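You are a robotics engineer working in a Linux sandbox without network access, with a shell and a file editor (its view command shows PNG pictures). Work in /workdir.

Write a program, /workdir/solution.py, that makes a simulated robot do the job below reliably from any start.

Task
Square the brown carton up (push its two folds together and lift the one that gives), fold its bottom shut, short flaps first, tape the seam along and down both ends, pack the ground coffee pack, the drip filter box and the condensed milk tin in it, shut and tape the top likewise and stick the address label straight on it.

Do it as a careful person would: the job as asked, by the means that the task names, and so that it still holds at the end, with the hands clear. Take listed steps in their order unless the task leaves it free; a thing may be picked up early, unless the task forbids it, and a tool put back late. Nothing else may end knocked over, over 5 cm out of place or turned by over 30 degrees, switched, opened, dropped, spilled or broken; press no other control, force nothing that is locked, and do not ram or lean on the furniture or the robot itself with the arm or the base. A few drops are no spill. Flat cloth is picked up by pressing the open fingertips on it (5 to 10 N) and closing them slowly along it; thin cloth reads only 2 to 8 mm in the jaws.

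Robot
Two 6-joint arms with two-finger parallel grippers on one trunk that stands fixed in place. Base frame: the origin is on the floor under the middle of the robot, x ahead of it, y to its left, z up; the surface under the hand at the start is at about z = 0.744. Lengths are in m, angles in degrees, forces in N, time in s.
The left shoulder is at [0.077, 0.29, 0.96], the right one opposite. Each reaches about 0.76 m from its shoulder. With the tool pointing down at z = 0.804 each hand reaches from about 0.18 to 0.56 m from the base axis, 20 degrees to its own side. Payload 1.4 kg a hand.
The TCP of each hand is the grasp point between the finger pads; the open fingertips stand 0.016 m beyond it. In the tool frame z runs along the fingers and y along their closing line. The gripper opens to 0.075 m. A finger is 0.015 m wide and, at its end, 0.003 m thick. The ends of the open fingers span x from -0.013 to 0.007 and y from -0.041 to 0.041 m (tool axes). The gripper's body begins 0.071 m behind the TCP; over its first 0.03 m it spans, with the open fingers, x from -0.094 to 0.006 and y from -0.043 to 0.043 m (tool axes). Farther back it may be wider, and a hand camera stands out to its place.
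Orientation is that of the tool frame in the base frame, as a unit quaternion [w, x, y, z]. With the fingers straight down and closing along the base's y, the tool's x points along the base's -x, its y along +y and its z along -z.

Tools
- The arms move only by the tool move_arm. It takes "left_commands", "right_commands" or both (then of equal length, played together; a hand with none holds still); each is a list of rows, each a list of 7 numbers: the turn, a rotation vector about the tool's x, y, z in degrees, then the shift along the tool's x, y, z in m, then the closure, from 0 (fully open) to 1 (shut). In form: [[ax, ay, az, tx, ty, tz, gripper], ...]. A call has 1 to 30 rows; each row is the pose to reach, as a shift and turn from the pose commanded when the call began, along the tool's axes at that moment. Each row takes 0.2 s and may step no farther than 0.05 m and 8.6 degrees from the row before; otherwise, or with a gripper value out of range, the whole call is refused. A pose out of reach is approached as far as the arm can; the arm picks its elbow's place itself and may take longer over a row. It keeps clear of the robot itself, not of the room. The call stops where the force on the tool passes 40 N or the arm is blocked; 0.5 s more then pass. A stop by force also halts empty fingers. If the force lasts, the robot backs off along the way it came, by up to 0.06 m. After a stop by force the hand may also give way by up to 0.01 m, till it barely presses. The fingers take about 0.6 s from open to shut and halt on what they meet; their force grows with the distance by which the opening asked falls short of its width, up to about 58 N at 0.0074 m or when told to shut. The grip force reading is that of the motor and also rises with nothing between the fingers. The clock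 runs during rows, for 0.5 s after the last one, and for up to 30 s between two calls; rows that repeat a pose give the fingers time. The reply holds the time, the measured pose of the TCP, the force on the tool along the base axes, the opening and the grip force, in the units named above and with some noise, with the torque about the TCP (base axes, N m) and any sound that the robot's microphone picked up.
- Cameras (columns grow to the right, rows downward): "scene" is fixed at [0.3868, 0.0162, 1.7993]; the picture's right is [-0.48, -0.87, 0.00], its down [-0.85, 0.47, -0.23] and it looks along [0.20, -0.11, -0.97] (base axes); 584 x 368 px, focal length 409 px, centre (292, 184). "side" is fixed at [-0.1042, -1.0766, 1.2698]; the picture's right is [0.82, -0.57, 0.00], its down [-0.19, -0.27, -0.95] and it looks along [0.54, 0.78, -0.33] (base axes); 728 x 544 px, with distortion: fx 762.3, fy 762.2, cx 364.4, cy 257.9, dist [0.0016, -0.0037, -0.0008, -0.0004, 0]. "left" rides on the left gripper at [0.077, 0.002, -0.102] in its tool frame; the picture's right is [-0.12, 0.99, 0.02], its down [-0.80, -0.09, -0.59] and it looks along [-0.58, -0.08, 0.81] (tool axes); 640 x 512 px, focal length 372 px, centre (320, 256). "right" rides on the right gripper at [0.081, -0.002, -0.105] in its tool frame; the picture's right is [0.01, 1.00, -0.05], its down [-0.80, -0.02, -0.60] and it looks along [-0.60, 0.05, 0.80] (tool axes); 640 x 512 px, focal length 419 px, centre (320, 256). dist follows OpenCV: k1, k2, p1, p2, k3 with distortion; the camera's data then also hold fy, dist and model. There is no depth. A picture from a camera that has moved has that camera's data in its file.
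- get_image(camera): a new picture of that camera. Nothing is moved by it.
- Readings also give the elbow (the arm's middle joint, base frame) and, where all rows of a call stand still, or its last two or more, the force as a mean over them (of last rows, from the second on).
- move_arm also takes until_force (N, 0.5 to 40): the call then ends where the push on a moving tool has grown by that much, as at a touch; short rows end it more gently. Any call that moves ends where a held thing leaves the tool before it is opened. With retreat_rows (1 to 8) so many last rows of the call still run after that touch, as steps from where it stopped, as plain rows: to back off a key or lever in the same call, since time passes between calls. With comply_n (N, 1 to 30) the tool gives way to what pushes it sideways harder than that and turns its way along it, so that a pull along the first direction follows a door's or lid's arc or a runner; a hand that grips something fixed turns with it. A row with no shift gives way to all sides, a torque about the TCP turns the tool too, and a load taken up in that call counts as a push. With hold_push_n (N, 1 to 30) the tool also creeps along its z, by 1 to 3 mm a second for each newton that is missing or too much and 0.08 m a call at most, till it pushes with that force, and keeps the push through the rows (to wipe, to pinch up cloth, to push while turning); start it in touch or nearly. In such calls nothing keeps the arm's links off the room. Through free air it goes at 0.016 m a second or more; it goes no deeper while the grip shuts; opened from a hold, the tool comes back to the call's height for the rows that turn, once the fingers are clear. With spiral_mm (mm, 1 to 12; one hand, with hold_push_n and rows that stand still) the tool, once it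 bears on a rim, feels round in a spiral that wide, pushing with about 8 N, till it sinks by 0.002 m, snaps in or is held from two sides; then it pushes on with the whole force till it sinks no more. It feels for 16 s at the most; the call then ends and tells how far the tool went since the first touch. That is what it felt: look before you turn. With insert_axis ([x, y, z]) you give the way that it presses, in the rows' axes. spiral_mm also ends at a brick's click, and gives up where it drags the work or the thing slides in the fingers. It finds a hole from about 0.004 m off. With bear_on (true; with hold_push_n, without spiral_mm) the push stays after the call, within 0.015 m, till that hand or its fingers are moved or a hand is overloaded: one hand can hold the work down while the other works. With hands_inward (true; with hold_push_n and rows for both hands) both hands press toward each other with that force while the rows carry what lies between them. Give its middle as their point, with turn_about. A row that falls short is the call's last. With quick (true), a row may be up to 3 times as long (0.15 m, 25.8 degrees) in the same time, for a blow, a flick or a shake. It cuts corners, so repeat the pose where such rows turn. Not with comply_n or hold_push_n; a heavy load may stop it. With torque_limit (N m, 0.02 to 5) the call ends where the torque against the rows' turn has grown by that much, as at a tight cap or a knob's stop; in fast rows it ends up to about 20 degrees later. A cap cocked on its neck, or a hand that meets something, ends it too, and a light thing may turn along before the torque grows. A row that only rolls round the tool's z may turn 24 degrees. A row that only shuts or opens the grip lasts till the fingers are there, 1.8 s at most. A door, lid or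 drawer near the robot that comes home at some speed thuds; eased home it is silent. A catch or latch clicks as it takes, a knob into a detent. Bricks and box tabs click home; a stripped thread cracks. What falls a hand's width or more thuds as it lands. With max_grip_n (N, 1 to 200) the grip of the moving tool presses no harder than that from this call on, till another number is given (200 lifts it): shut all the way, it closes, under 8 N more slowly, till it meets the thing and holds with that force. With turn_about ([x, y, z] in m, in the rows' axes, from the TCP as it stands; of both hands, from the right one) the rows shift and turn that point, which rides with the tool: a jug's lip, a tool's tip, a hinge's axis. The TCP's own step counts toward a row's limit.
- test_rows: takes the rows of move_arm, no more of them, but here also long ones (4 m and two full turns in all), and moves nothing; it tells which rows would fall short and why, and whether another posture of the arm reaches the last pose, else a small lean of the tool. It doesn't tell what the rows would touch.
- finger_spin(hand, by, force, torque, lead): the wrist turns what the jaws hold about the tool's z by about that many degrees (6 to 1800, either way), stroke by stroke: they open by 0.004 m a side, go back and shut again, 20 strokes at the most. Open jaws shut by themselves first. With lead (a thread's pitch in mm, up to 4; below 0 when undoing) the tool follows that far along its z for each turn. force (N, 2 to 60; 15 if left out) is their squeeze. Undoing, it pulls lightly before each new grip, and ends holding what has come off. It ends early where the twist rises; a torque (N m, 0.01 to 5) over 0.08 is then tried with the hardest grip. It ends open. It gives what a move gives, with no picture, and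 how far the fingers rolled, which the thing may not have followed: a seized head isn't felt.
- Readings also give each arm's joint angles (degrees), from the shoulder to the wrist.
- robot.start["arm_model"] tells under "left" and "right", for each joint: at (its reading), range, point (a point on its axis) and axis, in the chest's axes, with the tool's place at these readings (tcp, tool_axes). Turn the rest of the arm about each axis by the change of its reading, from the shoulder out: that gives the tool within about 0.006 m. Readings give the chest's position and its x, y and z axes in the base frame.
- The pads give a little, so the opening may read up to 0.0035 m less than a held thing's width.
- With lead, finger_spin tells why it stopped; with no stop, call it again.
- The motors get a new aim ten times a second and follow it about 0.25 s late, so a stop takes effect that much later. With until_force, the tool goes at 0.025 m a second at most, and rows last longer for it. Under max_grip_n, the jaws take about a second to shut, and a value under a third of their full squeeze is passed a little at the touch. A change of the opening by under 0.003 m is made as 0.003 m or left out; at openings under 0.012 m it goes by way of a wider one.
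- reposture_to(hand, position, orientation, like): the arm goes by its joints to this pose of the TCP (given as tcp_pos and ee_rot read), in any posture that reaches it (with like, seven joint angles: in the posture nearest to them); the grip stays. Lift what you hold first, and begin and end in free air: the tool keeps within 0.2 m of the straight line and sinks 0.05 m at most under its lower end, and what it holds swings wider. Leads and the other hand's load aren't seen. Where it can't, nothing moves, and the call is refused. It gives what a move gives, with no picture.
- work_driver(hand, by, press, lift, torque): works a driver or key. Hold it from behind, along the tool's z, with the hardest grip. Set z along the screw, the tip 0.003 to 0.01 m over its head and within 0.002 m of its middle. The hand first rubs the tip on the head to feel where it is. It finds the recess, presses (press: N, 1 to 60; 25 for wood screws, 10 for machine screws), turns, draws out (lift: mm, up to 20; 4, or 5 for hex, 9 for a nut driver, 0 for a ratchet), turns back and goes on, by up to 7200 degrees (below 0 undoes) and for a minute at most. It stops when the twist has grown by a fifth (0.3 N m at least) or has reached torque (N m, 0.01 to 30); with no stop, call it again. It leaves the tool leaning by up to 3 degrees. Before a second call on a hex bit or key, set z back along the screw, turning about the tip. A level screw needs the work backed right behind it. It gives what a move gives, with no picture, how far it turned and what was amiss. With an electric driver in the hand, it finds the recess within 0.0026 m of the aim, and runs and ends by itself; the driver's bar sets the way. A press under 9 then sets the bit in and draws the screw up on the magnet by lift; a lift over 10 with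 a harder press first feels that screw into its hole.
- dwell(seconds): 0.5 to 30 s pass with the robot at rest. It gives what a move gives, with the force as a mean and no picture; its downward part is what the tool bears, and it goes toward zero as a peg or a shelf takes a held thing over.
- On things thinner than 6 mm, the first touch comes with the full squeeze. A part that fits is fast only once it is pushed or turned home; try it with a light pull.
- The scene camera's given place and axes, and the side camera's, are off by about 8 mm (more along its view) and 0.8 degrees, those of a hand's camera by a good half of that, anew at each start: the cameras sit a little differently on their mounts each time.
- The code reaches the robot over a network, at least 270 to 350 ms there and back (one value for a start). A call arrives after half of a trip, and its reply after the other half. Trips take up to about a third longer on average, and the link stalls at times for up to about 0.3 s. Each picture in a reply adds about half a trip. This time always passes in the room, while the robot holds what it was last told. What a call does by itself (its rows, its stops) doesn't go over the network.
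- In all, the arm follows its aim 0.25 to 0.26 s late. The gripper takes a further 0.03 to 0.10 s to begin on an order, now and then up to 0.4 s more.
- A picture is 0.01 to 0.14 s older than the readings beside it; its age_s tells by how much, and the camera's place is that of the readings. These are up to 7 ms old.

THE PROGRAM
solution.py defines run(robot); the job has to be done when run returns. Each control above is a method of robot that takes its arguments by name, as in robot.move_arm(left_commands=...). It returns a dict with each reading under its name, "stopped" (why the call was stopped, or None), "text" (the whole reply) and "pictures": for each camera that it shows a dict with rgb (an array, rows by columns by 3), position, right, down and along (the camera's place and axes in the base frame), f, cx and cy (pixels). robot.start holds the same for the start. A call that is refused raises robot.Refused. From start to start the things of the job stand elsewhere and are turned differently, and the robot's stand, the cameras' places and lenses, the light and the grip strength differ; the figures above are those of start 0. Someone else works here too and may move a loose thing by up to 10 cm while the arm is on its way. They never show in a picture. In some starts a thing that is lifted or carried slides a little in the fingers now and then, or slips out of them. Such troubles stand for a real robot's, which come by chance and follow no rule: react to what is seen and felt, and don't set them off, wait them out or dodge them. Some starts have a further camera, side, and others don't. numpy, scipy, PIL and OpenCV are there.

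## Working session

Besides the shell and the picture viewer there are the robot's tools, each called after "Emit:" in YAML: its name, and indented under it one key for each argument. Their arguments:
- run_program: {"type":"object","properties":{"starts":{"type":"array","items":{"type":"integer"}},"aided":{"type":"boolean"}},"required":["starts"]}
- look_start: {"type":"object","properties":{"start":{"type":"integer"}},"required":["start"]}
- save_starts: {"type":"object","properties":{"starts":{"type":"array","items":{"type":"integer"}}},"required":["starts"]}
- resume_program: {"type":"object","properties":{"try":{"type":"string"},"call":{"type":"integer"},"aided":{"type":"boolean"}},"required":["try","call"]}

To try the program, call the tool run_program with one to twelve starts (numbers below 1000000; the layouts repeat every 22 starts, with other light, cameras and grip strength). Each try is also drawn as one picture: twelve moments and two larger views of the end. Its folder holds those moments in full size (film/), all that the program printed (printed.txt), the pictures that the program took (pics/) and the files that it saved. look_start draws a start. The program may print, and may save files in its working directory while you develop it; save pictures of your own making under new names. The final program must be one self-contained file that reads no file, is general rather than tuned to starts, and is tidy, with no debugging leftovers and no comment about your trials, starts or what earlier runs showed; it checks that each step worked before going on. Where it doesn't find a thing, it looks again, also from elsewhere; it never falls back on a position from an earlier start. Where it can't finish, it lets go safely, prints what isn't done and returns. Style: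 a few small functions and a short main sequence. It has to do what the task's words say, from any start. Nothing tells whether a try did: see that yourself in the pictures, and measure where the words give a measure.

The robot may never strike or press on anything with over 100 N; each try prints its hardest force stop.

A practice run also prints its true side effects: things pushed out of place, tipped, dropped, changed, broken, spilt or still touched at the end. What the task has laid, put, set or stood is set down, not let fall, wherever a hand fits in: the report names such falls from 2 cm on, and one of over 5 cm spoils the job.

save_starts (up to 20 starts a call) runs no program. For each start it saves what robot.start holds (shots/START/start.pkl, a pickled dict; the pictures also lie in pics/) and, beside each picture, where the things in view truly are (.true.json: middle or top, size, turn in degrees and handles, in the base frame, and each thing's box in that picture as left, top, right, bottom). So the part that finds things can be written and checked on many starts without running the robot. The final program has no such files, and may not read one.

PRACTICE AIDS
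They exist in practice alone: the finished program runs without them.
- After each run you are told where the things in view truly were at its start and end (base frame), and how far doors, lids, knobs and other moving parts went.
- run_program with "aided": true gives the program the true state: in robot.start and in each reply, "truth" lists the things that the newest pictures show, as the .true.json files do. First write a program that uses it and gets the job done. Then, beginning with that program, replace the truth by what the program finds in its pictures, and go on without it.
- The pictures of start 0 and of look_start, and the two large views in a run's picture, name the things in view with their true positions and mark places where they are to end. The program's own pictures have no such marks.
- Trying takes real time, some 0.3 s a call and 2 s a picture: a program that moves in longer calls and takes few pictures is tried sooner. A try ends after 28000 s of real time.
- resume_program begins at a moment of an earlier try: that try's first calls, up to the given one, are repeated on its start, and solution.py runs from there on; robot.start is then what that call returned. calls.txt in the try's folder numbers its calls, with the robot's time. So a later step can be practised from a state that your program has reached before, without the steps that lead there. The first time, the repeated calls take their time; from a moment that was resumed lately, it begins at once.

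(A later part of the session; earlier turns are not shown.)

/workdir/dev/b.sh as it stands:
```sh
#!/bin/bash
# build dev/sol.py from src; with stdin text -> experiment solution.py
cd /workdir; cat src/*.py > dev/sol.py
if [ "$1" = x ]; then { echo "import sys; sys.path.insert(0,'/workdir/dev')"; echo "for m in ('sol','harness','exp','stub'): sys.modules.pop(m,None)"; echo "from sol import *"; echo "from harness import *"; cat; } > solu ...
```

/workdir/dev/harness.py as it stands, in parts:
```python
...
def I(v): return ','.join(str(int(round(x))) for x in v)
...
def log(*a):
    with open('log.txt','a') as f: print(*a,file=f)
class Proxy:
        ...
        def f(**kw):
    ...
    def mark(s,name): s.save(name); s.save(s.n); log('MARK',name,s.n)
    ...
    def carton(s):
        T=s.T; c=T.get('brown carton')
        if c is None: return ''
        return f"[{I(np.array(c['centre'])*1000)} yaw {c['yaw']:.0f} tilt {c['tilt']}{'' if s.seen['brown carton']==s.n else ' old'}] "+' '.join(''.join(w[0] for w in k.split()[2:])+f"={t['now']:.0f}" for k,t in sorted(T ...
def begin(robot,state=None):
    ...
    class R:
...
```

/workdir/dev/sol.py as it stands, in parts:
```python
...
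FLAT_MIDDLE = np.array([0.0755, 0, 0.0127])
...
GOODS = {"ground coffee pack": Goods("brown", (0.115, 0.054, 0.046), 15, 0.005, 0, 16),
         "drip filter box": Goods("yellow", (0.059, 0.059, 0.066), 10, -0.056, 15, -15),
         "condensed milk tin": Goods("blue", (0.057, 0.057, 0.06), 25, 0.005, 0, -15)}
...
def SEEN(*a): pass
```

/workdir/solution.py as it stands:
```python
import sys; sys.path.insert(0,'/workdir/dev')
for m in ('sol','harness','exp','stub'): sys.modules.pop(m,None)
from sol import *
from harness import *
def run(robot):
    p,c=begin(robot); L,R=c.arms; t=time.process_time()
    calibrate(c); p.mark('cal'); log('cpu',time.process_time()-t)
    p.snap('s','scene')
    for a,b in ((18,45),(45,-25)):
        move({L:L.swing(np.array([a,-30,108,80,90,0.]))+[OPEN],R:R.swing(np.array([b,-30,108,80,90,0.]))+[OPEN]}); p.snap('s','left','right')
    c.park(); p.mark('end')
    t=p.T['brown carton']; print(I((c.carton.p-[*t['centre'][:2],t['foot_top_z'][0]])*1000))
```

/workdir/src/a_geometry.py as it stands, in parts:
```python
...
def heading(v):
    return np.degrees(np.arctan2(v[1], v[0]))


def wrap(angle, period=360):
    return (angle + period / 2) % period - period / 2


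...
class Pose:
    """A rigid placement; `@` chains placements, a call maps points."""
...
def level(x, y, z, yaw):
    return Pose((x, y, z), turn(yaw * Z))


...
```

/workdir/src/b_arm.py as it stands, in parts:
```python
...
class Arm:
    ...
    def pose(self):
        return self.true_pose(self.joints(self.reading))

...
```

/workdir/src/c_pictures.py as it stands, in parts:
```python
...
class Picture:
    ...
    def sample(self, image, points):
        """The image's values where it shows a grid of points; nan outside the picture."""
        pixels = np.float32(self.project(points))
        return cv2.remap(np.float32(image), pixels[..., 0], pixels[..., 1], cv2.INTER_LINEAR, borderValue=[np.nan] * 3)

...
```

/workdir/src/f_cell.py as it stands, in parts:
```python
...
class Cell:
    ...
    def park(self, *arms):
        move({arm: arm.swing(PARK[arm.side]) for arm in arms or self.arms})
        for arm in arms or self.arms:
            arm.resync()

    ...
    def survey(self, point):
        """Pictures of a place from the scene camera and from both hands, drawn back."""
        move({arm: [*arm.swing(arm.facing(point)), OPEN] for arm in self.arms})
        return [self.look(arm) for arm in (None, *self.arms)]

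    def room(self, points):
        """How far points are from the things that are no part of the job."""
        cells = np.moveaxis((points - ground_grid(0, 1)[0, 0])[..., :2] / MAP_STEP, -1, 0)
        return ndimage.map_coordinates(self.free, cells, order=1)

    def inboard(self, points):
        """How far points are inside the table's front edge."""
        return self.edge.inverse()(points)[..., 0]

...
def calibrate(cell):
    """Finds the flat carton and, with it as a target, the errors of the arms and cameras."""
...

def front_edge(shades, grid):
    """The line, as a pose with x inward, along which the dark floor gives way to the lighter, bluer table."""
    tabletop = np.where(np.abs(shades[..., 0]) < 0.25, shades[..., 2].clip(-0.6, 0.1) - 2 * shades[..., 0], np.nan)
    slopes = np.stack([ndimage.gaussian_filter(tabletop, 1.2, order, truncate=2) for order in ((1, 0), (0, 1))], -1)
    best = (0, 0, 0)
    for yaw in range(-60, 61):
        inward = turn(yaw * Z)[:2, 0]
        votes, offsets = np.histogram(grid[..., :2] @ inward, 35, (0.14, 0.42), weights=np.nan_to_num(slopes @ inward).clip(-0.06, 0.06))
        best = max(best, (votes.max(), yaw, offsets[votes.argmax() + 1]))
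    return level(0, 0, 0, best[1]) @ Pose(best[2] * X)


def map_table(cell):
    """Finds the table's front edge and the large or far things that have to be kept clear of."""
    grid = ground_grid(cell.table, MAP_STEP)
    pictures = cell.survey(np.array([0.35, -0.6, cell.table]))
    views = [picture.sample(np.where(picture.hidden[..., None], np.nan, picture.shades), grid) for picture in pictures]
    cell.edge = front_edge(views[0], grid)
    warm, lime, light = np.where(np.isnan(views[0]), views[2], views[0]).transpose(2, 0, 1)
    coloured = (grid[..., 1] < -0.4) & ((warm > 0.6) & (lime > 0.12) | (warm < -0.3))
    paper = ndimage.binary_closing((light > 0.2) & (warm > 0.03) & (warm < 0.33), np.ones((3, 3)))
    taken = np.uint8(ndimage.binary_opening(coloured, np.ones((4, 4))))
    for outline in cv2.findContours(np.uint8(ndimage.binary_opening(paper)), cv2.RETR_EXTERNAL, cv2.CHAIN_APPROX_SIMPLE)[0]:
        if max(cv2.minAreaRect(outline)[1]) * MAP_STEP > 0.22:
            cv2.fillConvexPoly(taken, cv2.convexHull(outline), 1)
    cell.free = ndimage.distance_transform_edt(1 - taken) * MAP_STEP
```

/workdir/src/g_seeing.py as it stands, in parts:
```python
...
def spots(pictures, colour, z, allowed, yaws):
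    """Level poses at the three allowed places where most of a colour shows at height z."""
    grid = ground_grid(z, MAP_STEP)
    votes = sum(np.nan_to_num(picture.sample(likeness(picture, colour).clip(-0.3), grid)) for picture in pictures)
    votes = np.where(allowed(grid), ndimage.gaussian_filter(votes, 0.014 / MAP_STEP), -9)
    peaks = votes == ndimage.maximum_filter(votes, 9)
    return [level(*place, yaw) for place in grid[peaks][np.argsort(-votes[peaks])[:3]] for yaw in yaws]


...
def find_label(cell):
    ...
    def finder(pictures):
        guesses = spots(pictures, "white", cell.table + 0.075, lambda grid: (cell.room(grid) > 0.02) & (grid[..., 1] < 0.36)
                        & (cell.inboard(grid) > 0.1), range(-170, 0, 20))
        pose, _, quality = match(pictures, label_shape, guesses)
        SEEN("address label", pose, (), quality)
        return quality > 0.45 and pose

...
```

View /workdir/pics/m.png

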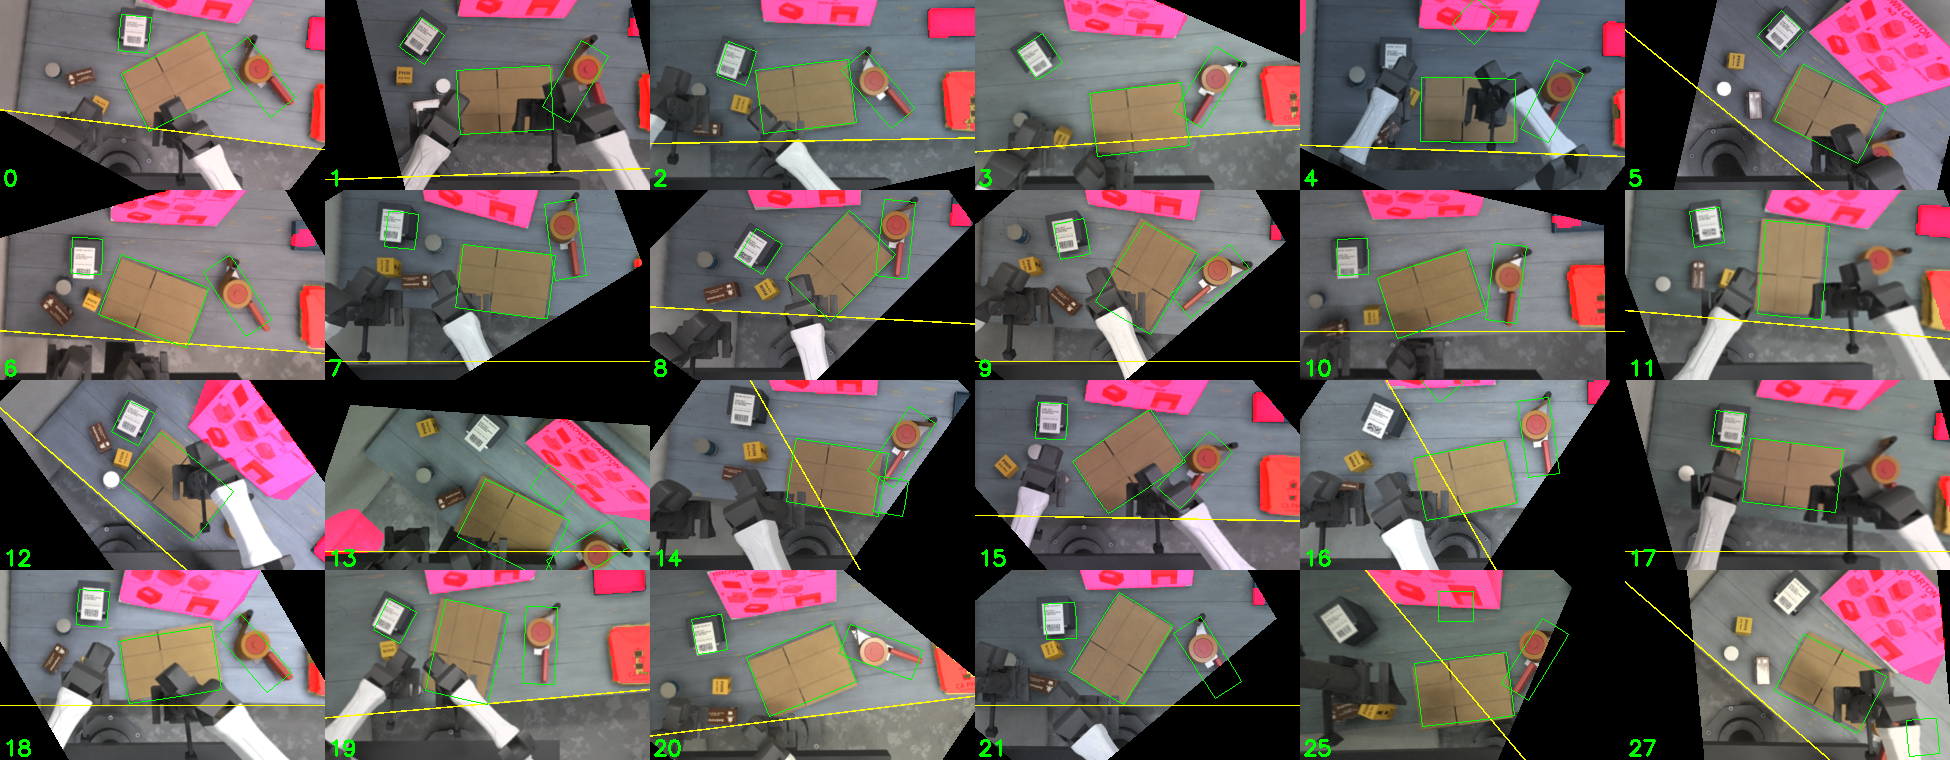

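```bash
cd /workdir && python3 - <<'E'
s=open('src/f_cell.py').read()
i=s.index('def front_edge'); j=s.index('def map_table')
s=s[:i]+'''def front_edge(pictures, middle):
    """The line, as a pose with x inward, along which the dark floor gives way to the lighter, bluer table."""
    tabletops = [np.where((np.abs(picture.shades[..., 0]) > 0.25) | (picture.hidden > 0), np.nan,
                          picture.shades[..., 2].clip(-0.6, 0.2) - 2 * picture.shades[..., 0]) for picture in pictures]
    grid, best = np.mgrid[-0.36:-0.05:0.005, -0.6:0.6:0.01, 0:1].T[0], (-np.inf,)
    for yaw in range(-60, 61):
        frame = level(*middle, yaw)
        views = np.concatenate([picture.sample(top, frame(grid)) for picture, top in zip(pictures, tabletops)])
        steps = np.nansum((views[:, 4:] - views[:, :-4]).clip(-0.3, 0.3), 0)
        best = max(best, (steps.max(), yaw, grid[0, steps.argmax() + 3, 0]))
    return level(*middle, best[1]) @ Pose(best[2] * X)


'''+s[j:]
s=s.replace("cell.edge = front_edge(views[0], grid)","cell.edge = front_edge(pictures + cell.survey(np.array([0.45, 0.13, cell.table]))[1:], cell.carton(FLAT_MIDDLE * X))")
open('src/f_cell.py','w').write(s)
s=open('src/g_seeing.py').read()
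s=s.replace("peaks = votes == ndimage.maximum_filter(votes, 9)","peaks = (votes == ndimage.maximum_filter(votes, 9)) & (votes >= min(votes.max(), 0.4 * votes.max()))")
s=s.replace('''(cell.room(grid) > 0.02) & (grid[..., 1] < 0.36)
                        & (cell.inboard(grid) > 0.1), range''','''(cell.room(grid) > 0.04) & (grid[..., 1] < 0.36),
                        range''')
open('src/g_seeing.py','w').write(s)
s=open('dev/harness.py').read()
s+='''
def hooks(p,c):
    import sol
    def seen(name,pose,form,q):
        t=p.T.get(name); e='?'
        if t and 'carton' not in name: e=I((pose.p-t['centre']-p.gauge)[:2]*1000)+'/'+I([sol.wrap(sol.heading(pose.R[:,0])-t['yaw'],90)])+('' if p.n-p.seen[name]<3 else ' old')+(' true '+I(np.array(t['size'])*1000) if len(form) else '')
        if 'carton' in name and 'brown carton back wall' in p.T:
            m=(np.array(p.T['brown carton']['centre'])+p.T['brown carton back wall']['centre'])/2+p.gauge
            e=I((pose([0,0,-.0505])-m)@pose.R*1000)+'/'+I([sol.wrap(sol.heading(pose.R[:,0])-p.T['brown carton']['yaw'],180)])+' '+p.carton()
        log('  SEEN',name[:6],I(pose.p[:2]*1000),I([sol.heading(pose.R[:,0])]),I(np.array(form)*(1 if 'carton' in name else 1000)),f'q={q:.2f} err',e)
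    sol.SEEN=seen; sol.SNAP=p.snap; sol.MARK=p.mark
def gauge(p,c):
    t=p.T.get('brown carton')
    p.gauge=c.carton.p-[*t['centre'][:2],t['foot_top_z'][0]] if t else np.zeros(3); log('gauge',I(p.gauge*1000))
'''
open('dev/harness.py','w').write(s)
E
dev/b.sh x <<'E'
def run(robot):
    p,c=begin(robot); hooks(p,c)
    calibrate(c); gauge(p,c); p.mark('cal'); p.tag='m'
    map_table(c); p.tag='s'
    for f,*a in [(find_gun,),(find_label,)]+[(find_goods,n) for n in GOODS]:
        try: f(c,*a)
        except Failed as e: log('FAILED',e)
    c.park(); p.mark('end')
E
```

```text
(no output)
```

Emit:
run_program:
  starts: [2,4,6,7,8,9,10,11,12,14,15,19]
  aided: true

```text
start 2: the program ran to its end; ended at 122 s after 70 calls; force stops 0; side effects: none; picture: runs/061_start2/film.png
truly, at the start (base frame, m): brown carton middle [0.457, -0.057, 0.737], turned -83.0 degrees; ground coffee pack middle [0.344, 0.247, 0.758], turned 87.0 degrees; brown carton inside top [0.413, -0.063, 0.814], turned -83.0 degrees; drip filter box middle [0.437, 0.111, 0.772], turned -14.0 degrees; condensed milk tin middle [0.489, 0.272, 0.764], turned -115.0 degrees; address label middle [0.594, 0.145, 0.81], turned -108.0 degrees; brown carton left bottom flap middle [0.369, -0.033, 0.744], turned to 0.0 degrees (shut 90.0, open 0.0); brown carton front bottom flap middle [0.369, -0.068, 0.737], turned to 0.0 degrees (shut 90.0, open 0.0); brown carton left wall middle [0.453, -0.022, 0.744], turned to 2.0 degrees (shut 90.0, open 0.0); brown carton back bottom flap middle [0.388, -0.217, 0.746], turned to 0.0 degrees (shut 90.0, open 0.0); brown carton right bottom flap middle [0.397, -0.252, 0.74], turned to -0.0 degrees (shut 90.0, open 0.0); brown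 carton back wall middle [0.476, -0.206, 0.746], turned to 178.0 degrees (shut 90.0, open 0.0); label feeder middle [0.619, 0.137, 0.773], turned -108.0 degrees; brown carton left top flap middle [0.537, -0.012, 0.744], turned to 0.0 degrees (shut 90.0, open 0.0); brown carton right wall middle [0.481, -0.241, 0.74], turned to 2.0 degrees (shut 90.0, open 0.0); brown carton front top flap middle [0.545, -0.046, 0.737], turned to 0.0 degrees (shut 90.0, open 0.0)
truly, at the end (base frame, m): brown carton middle [0.457, -0.057, 0.737], turned -83.0 degrees; ground coffee pack middle [0.344, 0.247, 0.758], turned 87.0 degrees; brown carton inside top [0.413, -0.063, 0.814], turned -83.0 degrees; drip filter box middle [0.437, 0.111, 0.772], turned -14.0 degrees; condensed milk tin middle [0.489, 0.272, 0.764], turned -115.0 degrees; address label middle [0.594, 0.145, 0.81], turned -108.0 degrees; brown carton right bottom flap middle [0.397, -0.252, 0.74], turned to -0.0 degrees (shut 90.0, open 0.0); brown carton back bottom flap middle [0.388, -0.217, 0.746], turned to 0.0 degrees (shut 90.0, open 0.0)
truly, parts that move: brown carton left bottom flap turns from 90 (shut) to 0 (open) degrees: 0 at the start, 0 to 0 on the way, 0 at the end; brown carton front bottom flap turns from 90 (shut) to 0 (open) degrees: 0 at the start, 0 to 0 on the way, 0 at the end; brown carton left wall turns from 90 (shut) to 0 (open) degrees: 2 at the start, 2 to 2 on the way, 2 at the end; brown carton back bottom flap turns from 90 (shut) to 0 (open) degrees: 0 at the start, 0 to 0 on the way, 0 at the end; brown carton right bottom flap turns from 90 (shut) to 0 (open) degrees: -0 at the start, -0 to -0 on the way, -0 at the end; brown carton back wall turns from 90 (shut) to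 0 (open) degrees: 178 at the start, 178 to 178 on the way, 178 at the end; brown carton left top flap turns from 90 (shut) to 0 (open) degrees: 0 at the start, 0 to 0 on the way, 0 at the end; brown carton right wall turns from 90 (shut) to 0 (open) degrees: 2 at the start, 2 to 2 on the way, 2 at the end

start 4: the program ran to its end; ended at 118 s after 70 calls; force stops 0; side effects: none; picture: runs/061_start4/film.png
truly, at the start (base frame, m): brown carton middle [0.413, -0.104, 0.744], turned -91.0 degrees; ground coffee pack middle [0.312, 0.159, 0.762], turned -53.0 degrees; brown carton inside top [0.368, -0.103, 0.821], turned -91.0 degrees; drip filter box middle [0.447, 0.067, 0.775], turned 153.0 degrees; condensed milk tin middle [0.527, 0.267, 0.773], turned 47.0 degrees; address label middle [0.578, 0.123, 0.817], turned -92.0 degrees; brown carton front bottom flap middle [0.324, -0.103, 0.744], turned to 0.0 degrees (shut 90.0, open 0.0); brown carton left bottom flap middle [0.328, -0.067, 0.75], turned to 0.0 degrees (shut 90.0, open 0.0); brown carton back bottom flap middle [0.321, -0.252, 0.753], turned to 0.0 degrees (shut 90.0, open 0.0); brown carton left wall middle [0.413, -0.069, 0.75], turned to 2.0 degrees (shut 90.0, open 0.0); brown carton back wall middle [0.41, -0.254, 0.753], turned to 178.0 degrees (shut 90.0, open 0.0); brown carton right bottom flap middle [0.325, -0.288, 0.747], turned to -0.0 degrees (shut 90.0, open 0.0); brown carton right wall middle [0.41, -0.289, 0.747], turned to 2.0 degrees (shut 90.0, open 0.0); brown carton left top flap middle [0.498, -0.07, 0.75], turned to 0.0 degrees (shut 90.0, open 0.0); brown carton front top flap middle [0.501, -0.105, 0.744], turned to 0.0 degrees (shut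 90.0, open 0.0); brown carton back top flap middle [0.499, -0.255, 0.753], turned to 0.0 degrees (shut 90.0, open 0.0)
truly, at the end (base frame, m): brown carton middle [0.413, -0.104, 0.744], turned -91.0 degrees; ground coffee pack middle [0.312, 0.159, 0.762], turned -53.0 degrees; brown carton inside top [0.368, -0.103, 0.821], turned -91.0 degrees; drip filter box middle [0.447, 0.067, 0.775], turned 153.0 degrees; condensed milk tin middle [0.527, 0.267, 0.773], turned 47.0 degrees; address label middle [0.578, 0.123, 0.817], turned -92.0 degrees; brown carton right bottom flap middle [0.325, -0.288, 0.747], turned to -0.0 degrees (shut 90.0, open 0.0); brown carton back bottom flap middle [0.321, -0.252, 0.753], turned to 0.0 degrees (shut 90.0, open 0.0); brown carton right wall middle [0.41, -0.289, 0.747], turned to 2.0 degrees (shut 90.0, open 0.0); brown carton back wall middle [0.41, -0.254, 0.753], turned to 178.0 degrees (shut 90.0, open 0.0)
truly, parts that move: brown carton front bottom flap turns from 90 (shut) to 0 (open) degrees: 0 at the start, 0 to 0 on the way, 0 at the end; brown carton left bottom flap turns from 90 (shut) to 0 (open) degrees: 0 at the start, 0 to 0 on the way, 0 at the end; brown carton back bottom flap turns from 90 (shut) to 0 (open) degrees: 0 at the start, 0 to 0 on the way, 0 at the end; brown carton left wall turns from 90 (shut) to 0 (open) degrees: 2 at the start, 2 to 2 on the way, 2 at the end; brown carton back wall turns from 90 (shut) to 0 (open) degrees: 178 at the start, 178 to 178 on the way, 178 at the end; brown carton right bottom flap turns from 90 (shut) to 0 (open) degrees: -0 at the start, -0 to -0 on the way, -0 at the end; brown carton right wall turns from 90 (shut) to 0 (open) degrees: 2 at the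 start, 2 to 2 on the way, 2 at the end; brown carton left top flap turns from 90 (shut) to 0 (open) degrees: 0 at the start, 0 to 0 on the way, 0 at the end

start 6: the program ran to its end; ended at 121 s after 70 calls; force stops 0; side effects: none; picture: runs/061_start6/film.png
truly, at the start (base frame, m): brown carton middle [0.434, -0.053, 0.744], turned -111.0 degrees; ground coffee pack middle [0.393, 0.255, 0.764], turned -136.0 degrees; brown carton inside top [0.392, -0.037, 0.821], turned -111.0 degrees; drip filter box middle [0.435, 0.117, 0.777], turned -115.0 degrees; condensed milk tin middle [0.488, 0.223, 0.771], turned 74.0 degrees; address label middle [0.583, 0.144, 0.817], turned -93.0 degrees; brown carton back bottom flap middle [0.298, -0.162, 0.753], turned to 0.0 degrees (shut 90.0, open 0.0); brown carton front bottom flap middle [0.351, -0.022, 0.744], turned to 0.0 degrees (shut 90.0, open 0.0); brown carton left bottom flap middle [0.367, 0.01, 0.75], turned to 0.0 degrees (shut 90.0, open 0.0); brown carton right bottom flap middle [0.289, -0.196, 0.747], turned to -0.0 degrees (shut 90.0, open 0.0); brown carton back wall middle [0.381, -0.193, 0.753], turned to 178.0 degrees (shut 90.0, open 0.0); brown carton left wall middle [0.447, -0.02, 0.75], turned to 2.0 degrees (shut 90.0, open 0.0); brown carton right wall middle [0.368, -0.226, 0.747], turned to 2.0 degrees (shut 90.0, open 0.0); brown carton back top flap middle [0.464, -0.225, 0.753], turned to 0.0 degrees (shut 90.0, open 0.0); brown carton front top flap middle [0.517, -0.085, 0.744], turned to 0.0 degrees (shut 90.0, open 0.0); brown carton left top flap middle [0.526, -0.051, 0.75], turned to 0.0 degrees (shut 90.0, open 0.0)
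truly, at the end (base frame, m): brown carton middle [0.434, -0.053, 0.744], turned -111.0 degrees; ground coffee pack middle [0.393, 0.255, 0.764], turned -136.0 degrees; brown carton inside top [0.392, -0.037, 0.821], turned -111.0 degrees; drip filter box middle [0.435, 0.117, 0.777], turned -115.0 degrees; condensed milk tin middle [0.488, 0.223, 0.771], turned 74.0 degrees; address label middle [0.583, 0.144, 0.817], turned -93.0 degrees; brown carton right bottom flap middle [0.289, -0.196, 0.747], turned to -0.0 degrees (shut 90.0, open 0.0); brown carton back bottom flap middle [0.298, -0.162, 0.753], turned to 0.0 degrees (shut 90.0, open 0.0); brown carton right wall middle [0.368, -0.226, 0.747], turned to 2.0 degrees (shut 90.0, open 0.0); brown carton back wall middle [0.381, -0.193, 0.753], turned to 178.0 degrees (shut 90.0, open 0.0); red tape gun middle [0.435, -0.463, 0.771], turned 32.0 degrees; brown carton right top flap middle [0.448, -0.256, 0.747], turned to -0.0 degrees (shut 90.0, open 0.0); brown carton back top flap middle [0.464, -0.225, 0.753], turned to 0.0 degrees (shut 90.0, open 0.0)
truly, parts that move: brown carton back bottom flap turns from 90 (shut) to 0 (open) degrees: 0 at the start, 0 to 0 on the way, 0 at the end; brown carton front bottom flap turns from 90 (shut) to 0 (open) degrees: 0 at the start, 0 to 0 on the way, 0 at the end; brown carton left bottom flap turns from 90 (shut) to 0 (open) degrees: 0 at the start, 0 to 0 on the way, 0 at the end; brown carton right bottom flap turns from 90 (shut) to 0 (open) degrees: -0 at the start, -0 to -0 on the way, -0 at the end; brown carton back wall turns from 90 (shut) to 0 (open) degrees: 178 at the start, 178 to 178 on the way, 178 at the end; brown carton left wall turns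 from 90 (shut) to 0 (open) degrees: 2 at the start, 2 to 2 on the way, 2 at the end; brown carton right wall turns from 90 (shut) to 0 (open) degrees: 2 at the start, 2 to 2 on the way, 2 at the end; brown carton back top flap turns from 90 (shut) to 0 (open) degrees: 0 at the start, 0 to 0 on the way, 0 at the end

start 7: the program ran to its end; ended at 121 s after 69 calls; force stops 0; side effects: none; picture: runs/061_start7/film.png
truly, at the start (base frame, m): brown carton middle [0.494, -0.155, 0.748], turned -97.0 degrees; ground coffee pack middle [0.479, 0.101, 0.767], turned 92.0 degrees; brown carton inside top [0.45, -0.149, 0.824], turned -97.0 degrees; drip filter box middle [0.531, 0.204, 0.779], turned 179.0 degrees; condensed milk tin middle [0.62, 0.028, 0.777], turned -51.0 degrees; address label middle [0.677, 0.175, 0.821], turned -96.0 degrees; brown carton left bottom flap middle [0.414, -0.109, 0.754], turned to 0.0 degrees (shut 90.0, open 0.0); brown carton front bottom flap middle [0.406, -0.143, 0.748], turned to 0.0 degrees (shut 90.0, open 0.0); brown carton back bottom flap middle [0.387, -0.292, 0.757], turned to 0.0 degrees (shut 90.0, open 0.0); brown carton left wall middle [0.499, -0.12, 0.754], turned to 2.0 degrees (shut 90.0, open 0.0); brown carton right bottom flap middle [0.386, -0.327, 0.75], turned to -0.0 degrees (shut 90.0, open 0.0); brown carton back wall middle [0.475, -0.303, 0.757], turned to 178.0 degrees (shut 90.0, open 0.0); brown carton right wall middle [0.47, -0.338, 0.75], turned to 2.0 degrees (shut 90.0, open 0.0); brown carton left top flap middle [0.583, -0.131, 0.754], turned to 0.0 degrees (shut 90.0, open 0.0); brown carton front top flap middle [0.582, -0.166, 0.748], turned to 0.0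 degrees (shut 90.0, open 0.0); brown carton back top flap middle [0.563, -0.315, 0.757], turned to 0.0 degrees (shut 90.0, open 0.0)
truly, at the end (base frame, m): brown carton middle [0.494, -0.155, 0.748], turned -97.0 degrees; ground coffee pack middle [0.479, 0.101, 0.767], turned 92.0 degrees; brown carton inside top [0.45, -0.149, 0.824], turned -97.0 degrees; drip filter box middle [0.531, 0.204, 0.779], turned 179.0 degrees; condensed milk tin middle [0.62, 0.028, 0.777], turned -51.0 degrees; address label middle [0.677, 0.175, 0.821], turned -96.0 degrees; brown carton back bottom flap middle [0.387, -0.292, 0.757], turned to 0.0 degrees (shut 90.0, open 0.0); brown carton right bottom flap middle [0.386, -0.327, 0.75], turned to -0.0 degrees (shut 90.0, open 0.0); brown carton right wall middle [0.47, -0.338, 0.75], turned to 2.0 degrees (shut 90.0, open 0.0); brown carton back wall middle [0.475, -0.303, 0.757], turned to 178.0 degrees (shut 90.0, open 0.0)
truly, parts that move: brown carton left bottom flap turns from 90 (shut) to 0 (open) degrees: 0 at the start, 0 to 0 on the way, 0 at the end; brown carton front bottom flap turns from 90 (shut) to 0 (open) degrees: 0 at the start, 0 to 0 on the way, 0 at the end; brown carton back bottom flap turns from 90 (shut) to 0 (open) degrees: 0 at the start, 0 to 0 on the way, 0 at the end; brown carton left wall turns from 90 (shut) to 0 (open) degrees: 2 at the start, 2 to 2 on the way, 2 at the end; brown carton right bottom flap turns from 90 (shut) to 0 (open) degrees: -0 at the start, -0 to -0 on the way, -0 at the end; brown carton back wall turns from 90 (shut) to 0 (open) degrees: 178 at the start, 178 to 178 on the way, 178 at the end; brown carton right wall turns from 90 (shut) to 0 (open) degrees: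 2 at the start, 2 to 2 on the way, 2 at the end; brown carton left top flap turns from 90 (shut) to 0 (open) degrees: 0 at the start, 0 to 0 on the way, 0 at the end

start 8: the program ran to its end; ended at 115 s after 69 calls; force stops 0; side effects: none; picture: runs/061_start8/film.png
truly, at the start (base frame, m): brown carton middle [0.494, -0.217, 0.743], turned -44.0 degrees; ground coffee pack middle [0.449, 0.185, 0.764], turned 105.0 degrees; brown carton inside top [0.463, -0.249, 0.819], turned -44.0 degrees; drip filter box middle [0.461, 0.002, 0.776], turned 32.0 degrees; condensed milk tin middle [0.573, 0.234, 0.772], turned 58.0 degrees; address label middle [0.608, 0.057, 0.816], turned -123.0 degrees; brown carton left bottom flap middle [0.41, -0.254, 0.749], turned to 0.0 degrees (shut 90.0, open 0.0); brown carton front bottom flap middle [0.433, -0.281, 0.743], turned to 0.0 degrees (shut 90.0, open 0.0); brown carton left wall middle [0.469, -0.193, 0.749], turned to 2.0 degrees (shut 90.0, open 0.0); brown carton left top flap middle [0.528, -0.132, 0.749], turned to 0.0 degrees (shut 90.0, open 0.0); brown carton front top flap middle [0.556, -0.153, 0.743], turned to 0.0 degrees (shut 90.0, open 0.0); brown carton back bottom flap middle [0.541, -0.385, 0.752], turned to 0.0 degrees (shut 90.0, open 0.0); brown carton back wall middle [0.602, -0.321, 0.752], turned to 178.0 degrees (shut 90.0, open 0.0); brown carton right bottom flap middle [0.569, -0.407, 0.745], turned to -0.0 degrees (shut 90.0, open 0.0); brown carton right wall middle [0.628, -0.346, 0.745], turned to 2.0 degrees (shut 90.0, open 0.0); brown carton back top flap middle [0.664, -0.257, 0.752], turned to 0.0 degrees (shut 90.0, open 0.0)
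truly, at the end (base frame, m): brown carton middle [0.494, -0.217, 0.743], turned -44.0 degrees; ground coffee pack middle [0.449, 0.185, 0.764], turned 105.0 degrees; brown carton inside top [0.463, -0.249, 0.819], turned -44.0 degrees; drip filter box middle [0.461, 0.002, 0.776], turned 32.0 degrees; condensed milk tin middle [0.573, 0.234, 0.772], turned 58.0 degrees; address label middle [0.608, 0.057, 0.816], turned -123.0 degrees; brown carton left bottom flap middle [0.41, -0.254, 0.749], turned to 0.0 degrees (shut 90.0, open 0.0); brown carton front bottom flap middle [0.433, -0.281, 0.743], turned to 0.0 degrees (shut 90.0, open 0.0)
truly, parts that move: brown carton left bottom flap turns from 90 (shut) to 0 (open) degrees: 0 at the start, 0 to 0 on the way, 0 at the end; brown carton front bottom flap turns from 90 (shut) to 0 (open) degrees: 0 at the start, 0 to 0 on the way, 0 at the end; brown carton left wall turns from 90 (shut) to 0 (open) degrees: 2 at the start, 2 to 2 on the way, 2 at the end; brown carton left top flap turns from 90 (shut) to 0 (open) degrees: 0 at the start, 0 to 0 on the way, 0 at the end; brown carton front top flap turns from 90 (shut) to 0 (open) degrees: 0 at the start, 0 to 0 on the way, 0 at the end; brown carton back bottom flap turns from 90 (shut) to 0 (open) degrees: 0 at the start, 0 to 0 on the way, 0 at the end; brown carton back wall turns from 90 (shut) to 0 (open) degrees: 178 at the start, 178 to 178 on the way, 178 at the end; brown carton right bottom flap turns from 90 (shut) to 0 (open) degrees: -0 at the start, -0 to -0 on the way, -0 at the end

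start 9: the program ran to its end; ended at 119 s after 72 calls; force stops 0; side effects: none; picture: runs/061_start9/film.png
truly, at the start (base frame, m): brown carton middle [0.434, -0.158, 0.737], turned -31.0 degrees; ground coffee pack middle [0.395, 0.114, 0.755], turned 49.0 degrees; brown carton inside top [0.411, -0.196, 0.814], turned -31.0 degrees; drip filter box middle [0.522, 0.237, 0.768], turned -166.0 degrees; condensed milk tin middle [0.648, 0.287, 0.766], turned 24.0 degrees; address label middle [0.629, 0.093, 0.811], turned -80.0 degrees; brown carton left bottom flap middle [0.361, -0.213, 0.744], turned to 0.0 degrees (shut 90.0, open 0.0); brown carton left wall middle [0.404, -0.14, 0.744], turned to 2.0 degrees (shut 90.0, open 0.0); brown carton front bottom flap middle [0.389, -0.234, 0.737], turned to 0.0 degrees (shut 90.0, open 0.0); brown carton left top flap middle [0.447, -0.067, 0.744], turned to 0.0 degrees (shut 90.0, open 0.0); brown carton front top flap middle [0.479, -0.081, 0.737], turned to 0.0 degrees (shut 90.0, open 0.0); brown carton back bottom flap middle [0.518, -0.311, 0.747], turned to 0.0 degrees (shut 90.0, open 0.0); brown carton back wall middle [0.563, -0.234, 0.747], turned to 178.0 degrees (shut 90.0, open 0.0); brown carton right bottom flap middle [0.55, -0.325, 0.74], turned to -0.0 degrees (shut 90.0, open 0.0); brown carton back top flap middle [0.608, -0.158, 0.747], turned to 0.0 degrees (shut 90.0, open 0.0); label feeder middle [0.654, 0.098, 0.773], turned -80.0 degrees
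truly, at the end (base frame, m): brown carton middle [0.434, -0.158, 0.737], turned -31.0 degrees; ground coffee pack middle [0.395, 0.114, 0.755], turned 49.0 degrees; brown carton inside top [0.411, -0.196, 0.814], turned -31.0 degrees; drip filter box middle [0.522, 0.237, 0.768], turned -166.0 degrees; condensed milk tin middle [0.648, 0.287, 0.766], turned 24.0 degrees; address label middle [0.629, 0.093, 0.811], turned -80.0 degrees; brown carton left bottom flap middle [0.361, -0.213, 0.744], turned to 0.0 degrees (shut 90.0, open 0.0); brown carton front bottom flap middle [0.389, -0.234, 0.737], turned to 0.0 degrees (shut 90.0, open 0.0)
truly, parts that move: brown carton left bottom flap turns from 90 (shut) to 0 (open) degrees: 0 at the start, 0 to 0 on the way, 0 at the end; brown carton left wall turns from 90 (shut) to 0 (open) degrees: 2 at the start, 2 to 2 on the way, 2 at the end; brown carton front bottom flap turns from 90 (shut) to 0 (open) degrees: 0 at the start, 0 to 0 on the way, 0 at the end; brown carton left top flap turns from 90 (shut) to 0 (open) degrees: 0 at the start, 0 to 0 on the way, 0 at the end; brown carton front top flap turns from 90 (shut) to 0 (open) degrees: 0 at the start, 0 to 0 on the way, 0 at the end; brown carton back bottom flap turns from 90 (shut) to 0 (open) degrees: 0 at the start, 0 to 0 on the way, 0 at the end; brown carton back wall turns from 90 (shut) to 0 (open) degrees: 178 at the start, 178 to 178 on the way, 178 at the end; brown carton right bottom flap turns from 90 (shut) to 0 (open) degrees: -0 at the start, -0 to -0 on the way, -0 at the end

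start 10: the program ran to its end; ended at 124 s after 70 calls; force stops 0; side effects: none; picture: runs/061_start10/film.png
truly, at the start (base frame, m): brown carton middle [0.413, 0.036, 0.738], turned -72.0 degrees; ground coffee pack middle [0.295, 0.343, 0.756], turned 103.0 degrees; brown carton inside top [0.371, 0.023, 0.814], turned -72.0 degrees; drip filter box middle [0.357, 0.188, 0.767], turned 4.0 degrees; condensed milk tin middle [0.413, 0.403, 0.763], turned 115.0 degrees; address label middle [0.564, 0.277, 0.811], turned -87.0 degrees; brown carton left bottom flap middle [0.322, 0.044, 0.744], turned to 0.0 degrees (shut 90.0, open 0.0); brown carton front bottom flap middle [0.328, 0.009, 0.738], turned to 0.0 degrees (shut 90.0, open 0.0); brown carton left wall middle [0.402, 0.07, 0.744], turned to 2.0 degrees (shut 90.0, open 0.0); brown carton back bottom flap middle [0.374, -0.134, 0.747], turned to 0.0 degrees (shut 90.0, open 0.0); brown carton right bottom flap middle [0.388, -0.166, 0.74], turned to -0.0 degrees (shut 90.0, open 0.0); brown carton back wall middle [0.459, -0.107, 0.747], turned to 178.0 degrees (shut 90.0, open 0.0); brown carton left top flap middle [0.483, 0.095, 0.744], turned to 0.0 degrees (shut 90.0, open 0.0); brown carton front top flap middle [0.498, 0.063, 0.738], turned to 0.0 degrees (shut 90.0, open 0.0); brown carton right wall middle [0.469, -0.14, 0.74], turned to 2.0 degrees (shut 90.0, open 0.0); brown carton back top flap middle [0.543, -0.08, 0.747], turned to 0.0 degrees (shut 90.0, open 0.0)
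truly, at the end (base frame, m): brown carton middle [0.413, 0.036, 0.738], turned -72.0 degrees; ground coffee pack middle [0.295, 0.343, 0.756], turned 103.0 degrees; brown carton inside top [0.371, 0.023, 0.814], turned -72.0 degrees; drip filter box middle [0.357, 0.188, 0.767], turned 4.0 degrees; condensed milk tin middle [0.413, 0.403, 0.763], turned 115.0 degrees; address label middle [0.564, 0.277, 0.811], turned -87.0 degrees; red tape gun middle [0.472, -0.34, 0.765], turned -8.0 degrees; brown carton right bottom flap middle [0.388, -0.166, 0.74], turned to -0.0 degrees (shut 90.0, open 0.0); brown carton left bottom flap middle [0.322, 0.044, 0.744], turned to 0.0 degrees (shut 90.0, open 0.0)
truly, parts that move: brown carton left bottom flap turns from 90 (shut) to 0 (open) degrees: 0 at the start, 0 to 0 on the way, 0 at the end; brown carton front bottom flap turns from 90 (shut) to 0 (open) degrees: 0 at the start, 0 to 0 on the way, 0 at the end; brown carton left wall turns from 90 (shut) to 0 (open) degrees: 2 at the start, 2 to 2 on the way, 2 at the end; brown carton back bottom flap turns from 90 (shut) to 0 (open) degrees: 0 at the start, 0 to 0 on the way, 0 at the end; brown carton right bottom flap turns from 90 (shut) to 0 (open) degrees: -0 at the start, -0 to -0 on the way, -0 at the end; brown carton back wall turns from 90 (shut) to 0 (open) degrees: 178 at the start, 178 to 178 on the way, 178 at the end; brown carton left top flap turns from 90 (shut) to 0 (open) degrees: 0 at the start, 0 to 0 on the way, 0 at the end; brown carton front top flap turns from 90 (shut) to 0 (open) degrees: 0 at the start, 0 to 0 on the way, 0 at the end

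start 11: the program ran to its end; ended at 120 s after 71 calls; force stops 0; side effects: none; picture: runs/061_start11/film.png
truly, at the start (base frame, m): brown carton middle [0.456, -0.176, 0.734], turned -5.0 degrees; ground coffee pack middle [0.495, 0.18, 0.755], turned 177.0 degrees; brown carton inside top [0.452, -0.221, 0.811], turned -5.0 degrees; drip filter box middle [0.476, 0.062, 0.769], turned -18.0 degrees; condensed milk tin middle [0.458, 0.314, 0.76], turned -136.0 degrees; address label middle [0.68, 0.145, 0.808], turned -82.0 degrees; brown carton left wall middle [0.421, -0.173, 0.741], turned to 2.0 degrees (shut 90.0, open 0.0); brown carton left bottom flap middle [0.414, -0.258, 0.741], turned to 0.0 degrees (shut 90.0, open 0.0); brown carton front bottom flap middle [0.449, -0.265, 0.734], turned to 0.0 degrees (shut 90.0, open 0.0); brown carton left top flap middle [0.428, -0.089, 0.741], turned to 0.0 degrees (shut 90.0, open 0.0); brown carton front top flap middle [0.464, -0.088, 0.734], turned to 0.0 degrees (shut 90.0, open 0.0); brown carton back wall middle [0.606, -0.189, 0.743], turned to 178.0 degrees (shut 90.0, open 0.0); brown carton back bottom flap middle [0.598, -0.278, 0.743], turned to 0.0 degrees (shut 90.0, open 0.0); brown carton back top flap middle [0.613, -0.1, 0.743], turned to 0.0 degrees (shut 90.0, open 0.0); brown carton right bottom flap middle [0.633, -0.277, 0.737], turned to -0.0 degrees (shut 90.0, open 0.0); red tape gun middle [0.515, -0.49, 0.761], turned -43.0 degrees
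truly, at the end (base frame, m): brown carton middle [0.456, -0.176, 0.734], turned -5.0 degrees; ground coffee pack middle [0.495, 0.18, 0.755], turned 177.0 degrees; brown carton inside top [0.452, -0.221, 0.811], turned -5.0 degrees; drip filter box middle [0.476, 0.062, 0.769], turned -18.0 degrees; condensed milk tin middle [0.458, 0.314, 0.76], turned -136.0 degrees; address label middle [0.68, 0.145, 0.808], turned -82.0 degrees; brown carton left bottom flap middle [0.414, -0.258, 0.741], turned to 0.0 degrees (shut 90.0, open 0.0)
truly, parts that move: brown carton left wall turns from 90 (shut) to 0 (open) degrees: 2 at the start, 2 to 2 on the way, 2 at the end; brown carton left bottom flap turns from 90 (shut) to 0 (open) degrees: 0 at the start, 0 to 0 on the way, 0 at the end; brown carton front bottom flap turns from 90 (shut) to 0 (open) degrees: 0 at the start, 0 to 0 on the way, 0 at the end; brown carton left top flap turns from 90 (shut) to 0 (open) degrees: 0 at the start, 0 to 0 on the way, 0 at the end; brown carton front top flap turns from 90 (shut) to 0 (open) degrees: 0 at the start, 0 to 0 on the way, 0 at the end; brown carton back wall turns from 90 (shut) to 0 (open) degrees: 178 at the start, 178 to 178 on the way, 178 at the end; brown carton back bottom flap turns from 90 (shut) to 0 (open) degrees: 0 at the start, 0 to 0 on the way, 0 at the end; brown carton back top flap turns from 90 (shut) to 0 (open) degrees: 0 at the start, 0 to 0 on the way, 0 at the end

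start 12: the program ran to its end; ended at 119 s after 71 calls; force stops 0; side effects: none; picture: runs/061_start12/film.png
truly, at the start (base frame, m): ground coffee pack middle [0.596, 0.089, 0.759], turned 24.0 degrees; brown carton inside top [0.437, -0.129, 0.816], turned -129.0 degrees; drip filter box middle [0.512, 0.005, 0.77], turned -18.0 degrees; condensed milk tin middle [0.431, 0.05, 0.768], turned -125.0 degrees; address label middle [0.653, -0.032, 0.812], turned -117.0 degrees; brown carton back bottom flap middle [0.308, -0.218, 0.748], turned to 0.0 degrees (shut 90.0, open 0.0); brown carton back wall middle [0.377, -0.274, 0.748], turned to 178.0 degrees (shut 90.0, open 0.0); brown carton right bottom flap middle [0.289, -0.247, 0.741], turned to -0.0 degrees (shut 90.0, open 0.0); brown carton front bottom flap middle [0.403, -0.101, 0.739], turned to 0.0 degrees (shut 90.0, open 0.0); brown carton left bottom flap middle [0.428, -0.077, 0.745], turned to 0.0 degrees (shut 90.0, open 0.0); brown carton left wall middle [0.494, -0.13, 0.745], turned to 2.0 degrees (shut 90.0, open 0.0); brown carton back top flap middle [0.446, -0.33, 0.748], turned to 0.0 degrees (shut 90.0, open 0.0); brown carton right top flap middle [0.42, -0.355, 0.741], turned to -0.0 degrees (shut 90.0, open 0.0); brown carton front top flap middle [0.54, -0.214, 0.739], turned to 0.0 degrees (shut 90.0, open 0.0); brown carton left top flap middle [0.559, -0.184, 0.745], turned to 0.0 degrees (shut 90.0, open 0.0); red tape gun middle [0.214, -0.468, 0.766], turned 16.0 degrees
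truly, at the end (base frame, m): ground coffee pack middle [0.596, 0.089, 0.759], turned 24.0 degrees; brown carton inside top [0.437, -0.129, 0.816], turned -129.0 degrees; drip filter box middle [0.512, 0.005, 0.77], turned -18.0 degrees; condensed milk tin middle [0.431, 0.05, 0.768], turned -125.0 degrees; address label middle [0.653, -0.032, 0.812], turned -117.0 degrees; red tape gun middle [0.214, -0.468, 0.766], turned 16.0 degrees; brown carton right bottom flap middle [0.289, -0.247, 0.741], turned to -0.0 degrees (shut 90.0, open 0.0); brown carton back bottom flap middle [0.308, -0.218, 0.748], turned to 0.0 degrees (shut 90.0, open 0.0); brown carton back wall middle [0.377, -0.274, 0.748], turned to 178.0 degrees (shut 90.0, open 0.0); brown carton right top flap middle [0.42, -0.355, 0.741], turned to -0.0 degrees (shut 90.0, open 0.0); brown carton back top flap middle [0.446, -0.33, 0.748], turned to 0.0 degrees (shut 90.0, open 0.0)
truly, parts that move: brown carton back bottom flap turns from 90 (shut) to 0 (open) degrees: 0 at the start, 0 to 0 on the way, 0 at the end; brown carton back wall turns from 90 (shut) to 0 (open) degrees: 178 at the start, 178 to 178 on the way, 178 at the end; brown carton right bottom flap turns from 90 (shut) to 0 (open) degrees: -0 at the start, -0 to -0 on the way, -0 at the end; brown carton front bottom flap turns from 90 (shut) to 0 (open) degrees: 0 at the start, 0 to 0 on the way, 0 at the end; brown carton left bottom flap turns from 90 (shut) to 0 (open) degrees: 0 at the start, 0 to 0 on the way, 0 at the end; brown carton left wall turns from 90 (shut) to 0 (open) degrees: 2 at the start, 2 to 2 on the way, 2 at the end; brown carton back top flap turns from 90 (shut) to 0 (open) degrees: 0 at the start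, 0 to 0 on the way, 0 at the end; brown carton right top flap turns from 90 (shut) to 0 (open) degrees: -0 at the start, -0 to -0 on the way, -0 at the end

start 14: the program ran to its end; ended at 116 s after 69 calls; force stops 0; side effects: none; picture: runs/061_start14/film.png
truly, at the start (base frame, m): brown carton middle [0.474, -0.182, 0.734], turned -99.0 degrees; ground coffee pack middle [0.47, 0.109, 0.754], turned 81.0 degrees; brown carton inside top [0.43, -0.175, 0.811], turned -99.0 degrees; drip filter box middle [0.556, 0.037, 0.769], turned -172.0 degrees; condensed milk tin middle [0.577, 0.234, 0.762], turned -134.0 degrees; address label middle [0.71, 0.072, 0.808], turned -97.0 degrees; brown carton left bottom flap middle [0.396, -0.134, 0.741], turned to 0.0 degrees (shut 90.0, open 0.0); brown carton front bottom flap middle [0.386, -0.168, 0.734], turned to 0.0 degrees (shut 90.0, open 0.0); brown carton back bottom flap middle [0.363, -0.316, 0.743], turned to 0.0 degrees (shut 90.0, open 0.0); brown carton left wall middle [0.479, -0.147, 0.741], turned to 2.0 degrees (shut 90.0, open 0.0); brown carton right bottom flap middle [0.361, -0.352, 0.737], turned to -0.0 degrees (shut 90.0, open 0.0); brown carton back wall middle [0.451, -0.33, 0.743], turned to 178.0 degrees (shut 90.0, open 0.0); brown carton right wall middle [0.445, -0.365, 0.737], turned to 2.0 degrees (shut 90.0, open 0.0); brown carton left top flap middle [0.563, -0.161, 0.741], turned to 0.0 degrees (shut 90.0, open 0.0); brown carton front top flap middle [0.562, -0.196, 0.734], turned to 0.0 degrees (shut 90.0, open 0.0); brown carton back top flap middle [0.538, -0.344, 0.743], turned to 0.0 degrees (shut 90.0, open 0.0)
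truly, at the end (base frame, m): brown carton middle [0.474, -0.182, 0.734], turned -99.0 degrees; ground coffee pack middle [0.47, 0.109, 0.754], turned 81.0 degrees; brown carton inside top [0.43, -0.175, 0.811], turned -99.0 degrees; drip filter box middle [0.556, 0.037, 0.769], turned -172.0 degrees; condensed milk tin middle [0.577, 0.234, 0.762], turned -134.0 degrees; address label middle [0.71, 0.072, 0.808], turned -97.0 degrees; brown carton back bottom flap middle [0.363, -0.316, 0.743], turned to 0.0 degrees (shut 90.0, open 0.0); brown carton right bottom flap middle [0.361, -0.352, 0.737], turned to -0.0 degrees (shut 90.0, open 0.0); brown carton back wall middle [0.451, -0.33, 0.743], turned to 178.0 degrees (shut 90.0, open 0.0); brown carton right wall middle [0.445, -0.365, 0.737], turned to 2.0 degrees (shut 90.0, open 0.0)
truly, parts that move: brown carton left bottom flap turns from 90 (shut) to 0 (open) degrees: 0 at the start, 0 to 0 on the way, 0 at the end; brown carton front bottom flap turns from 90 (shut) to 0 (open) degrees: 0 at the start, 0 to 0 on the way, 0 at the end; brown carton back bottom flap turns from 90 (shut) to 0 (open) degrees: 0 at the start, 0 to 0 on the way, 0 at the end; brown carton left wall turns from 90 (shut) to 0 (open) degrees: 2 at the start, 2 to 2 on the way, 2 at the end; brown carton right bottom flap turns from 90 (shut) to 0 (open) degrees: -0 at the start, -0 to -0 on the way, -0 at the end; brown carton back wall turns from 90 (shut) to 0 (open) degrees: 178 at the start, 178 to 178 on the way, 178 at the end; brown carton right wall turns from 90 (shut) to 0 (open) degrees: 2 at the start, 2 to 2 on the way, 2 at the end; brown carton left top flap turns from 90 (shut) to 0 (open) degrees: 0 at the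 start, 0 to 0 on the way, 0 at the end

start 15: the program ran to its end; ended at 128 s after 71 calls; force stops 0; side effects: none; picture: runs/061_start15/film.png
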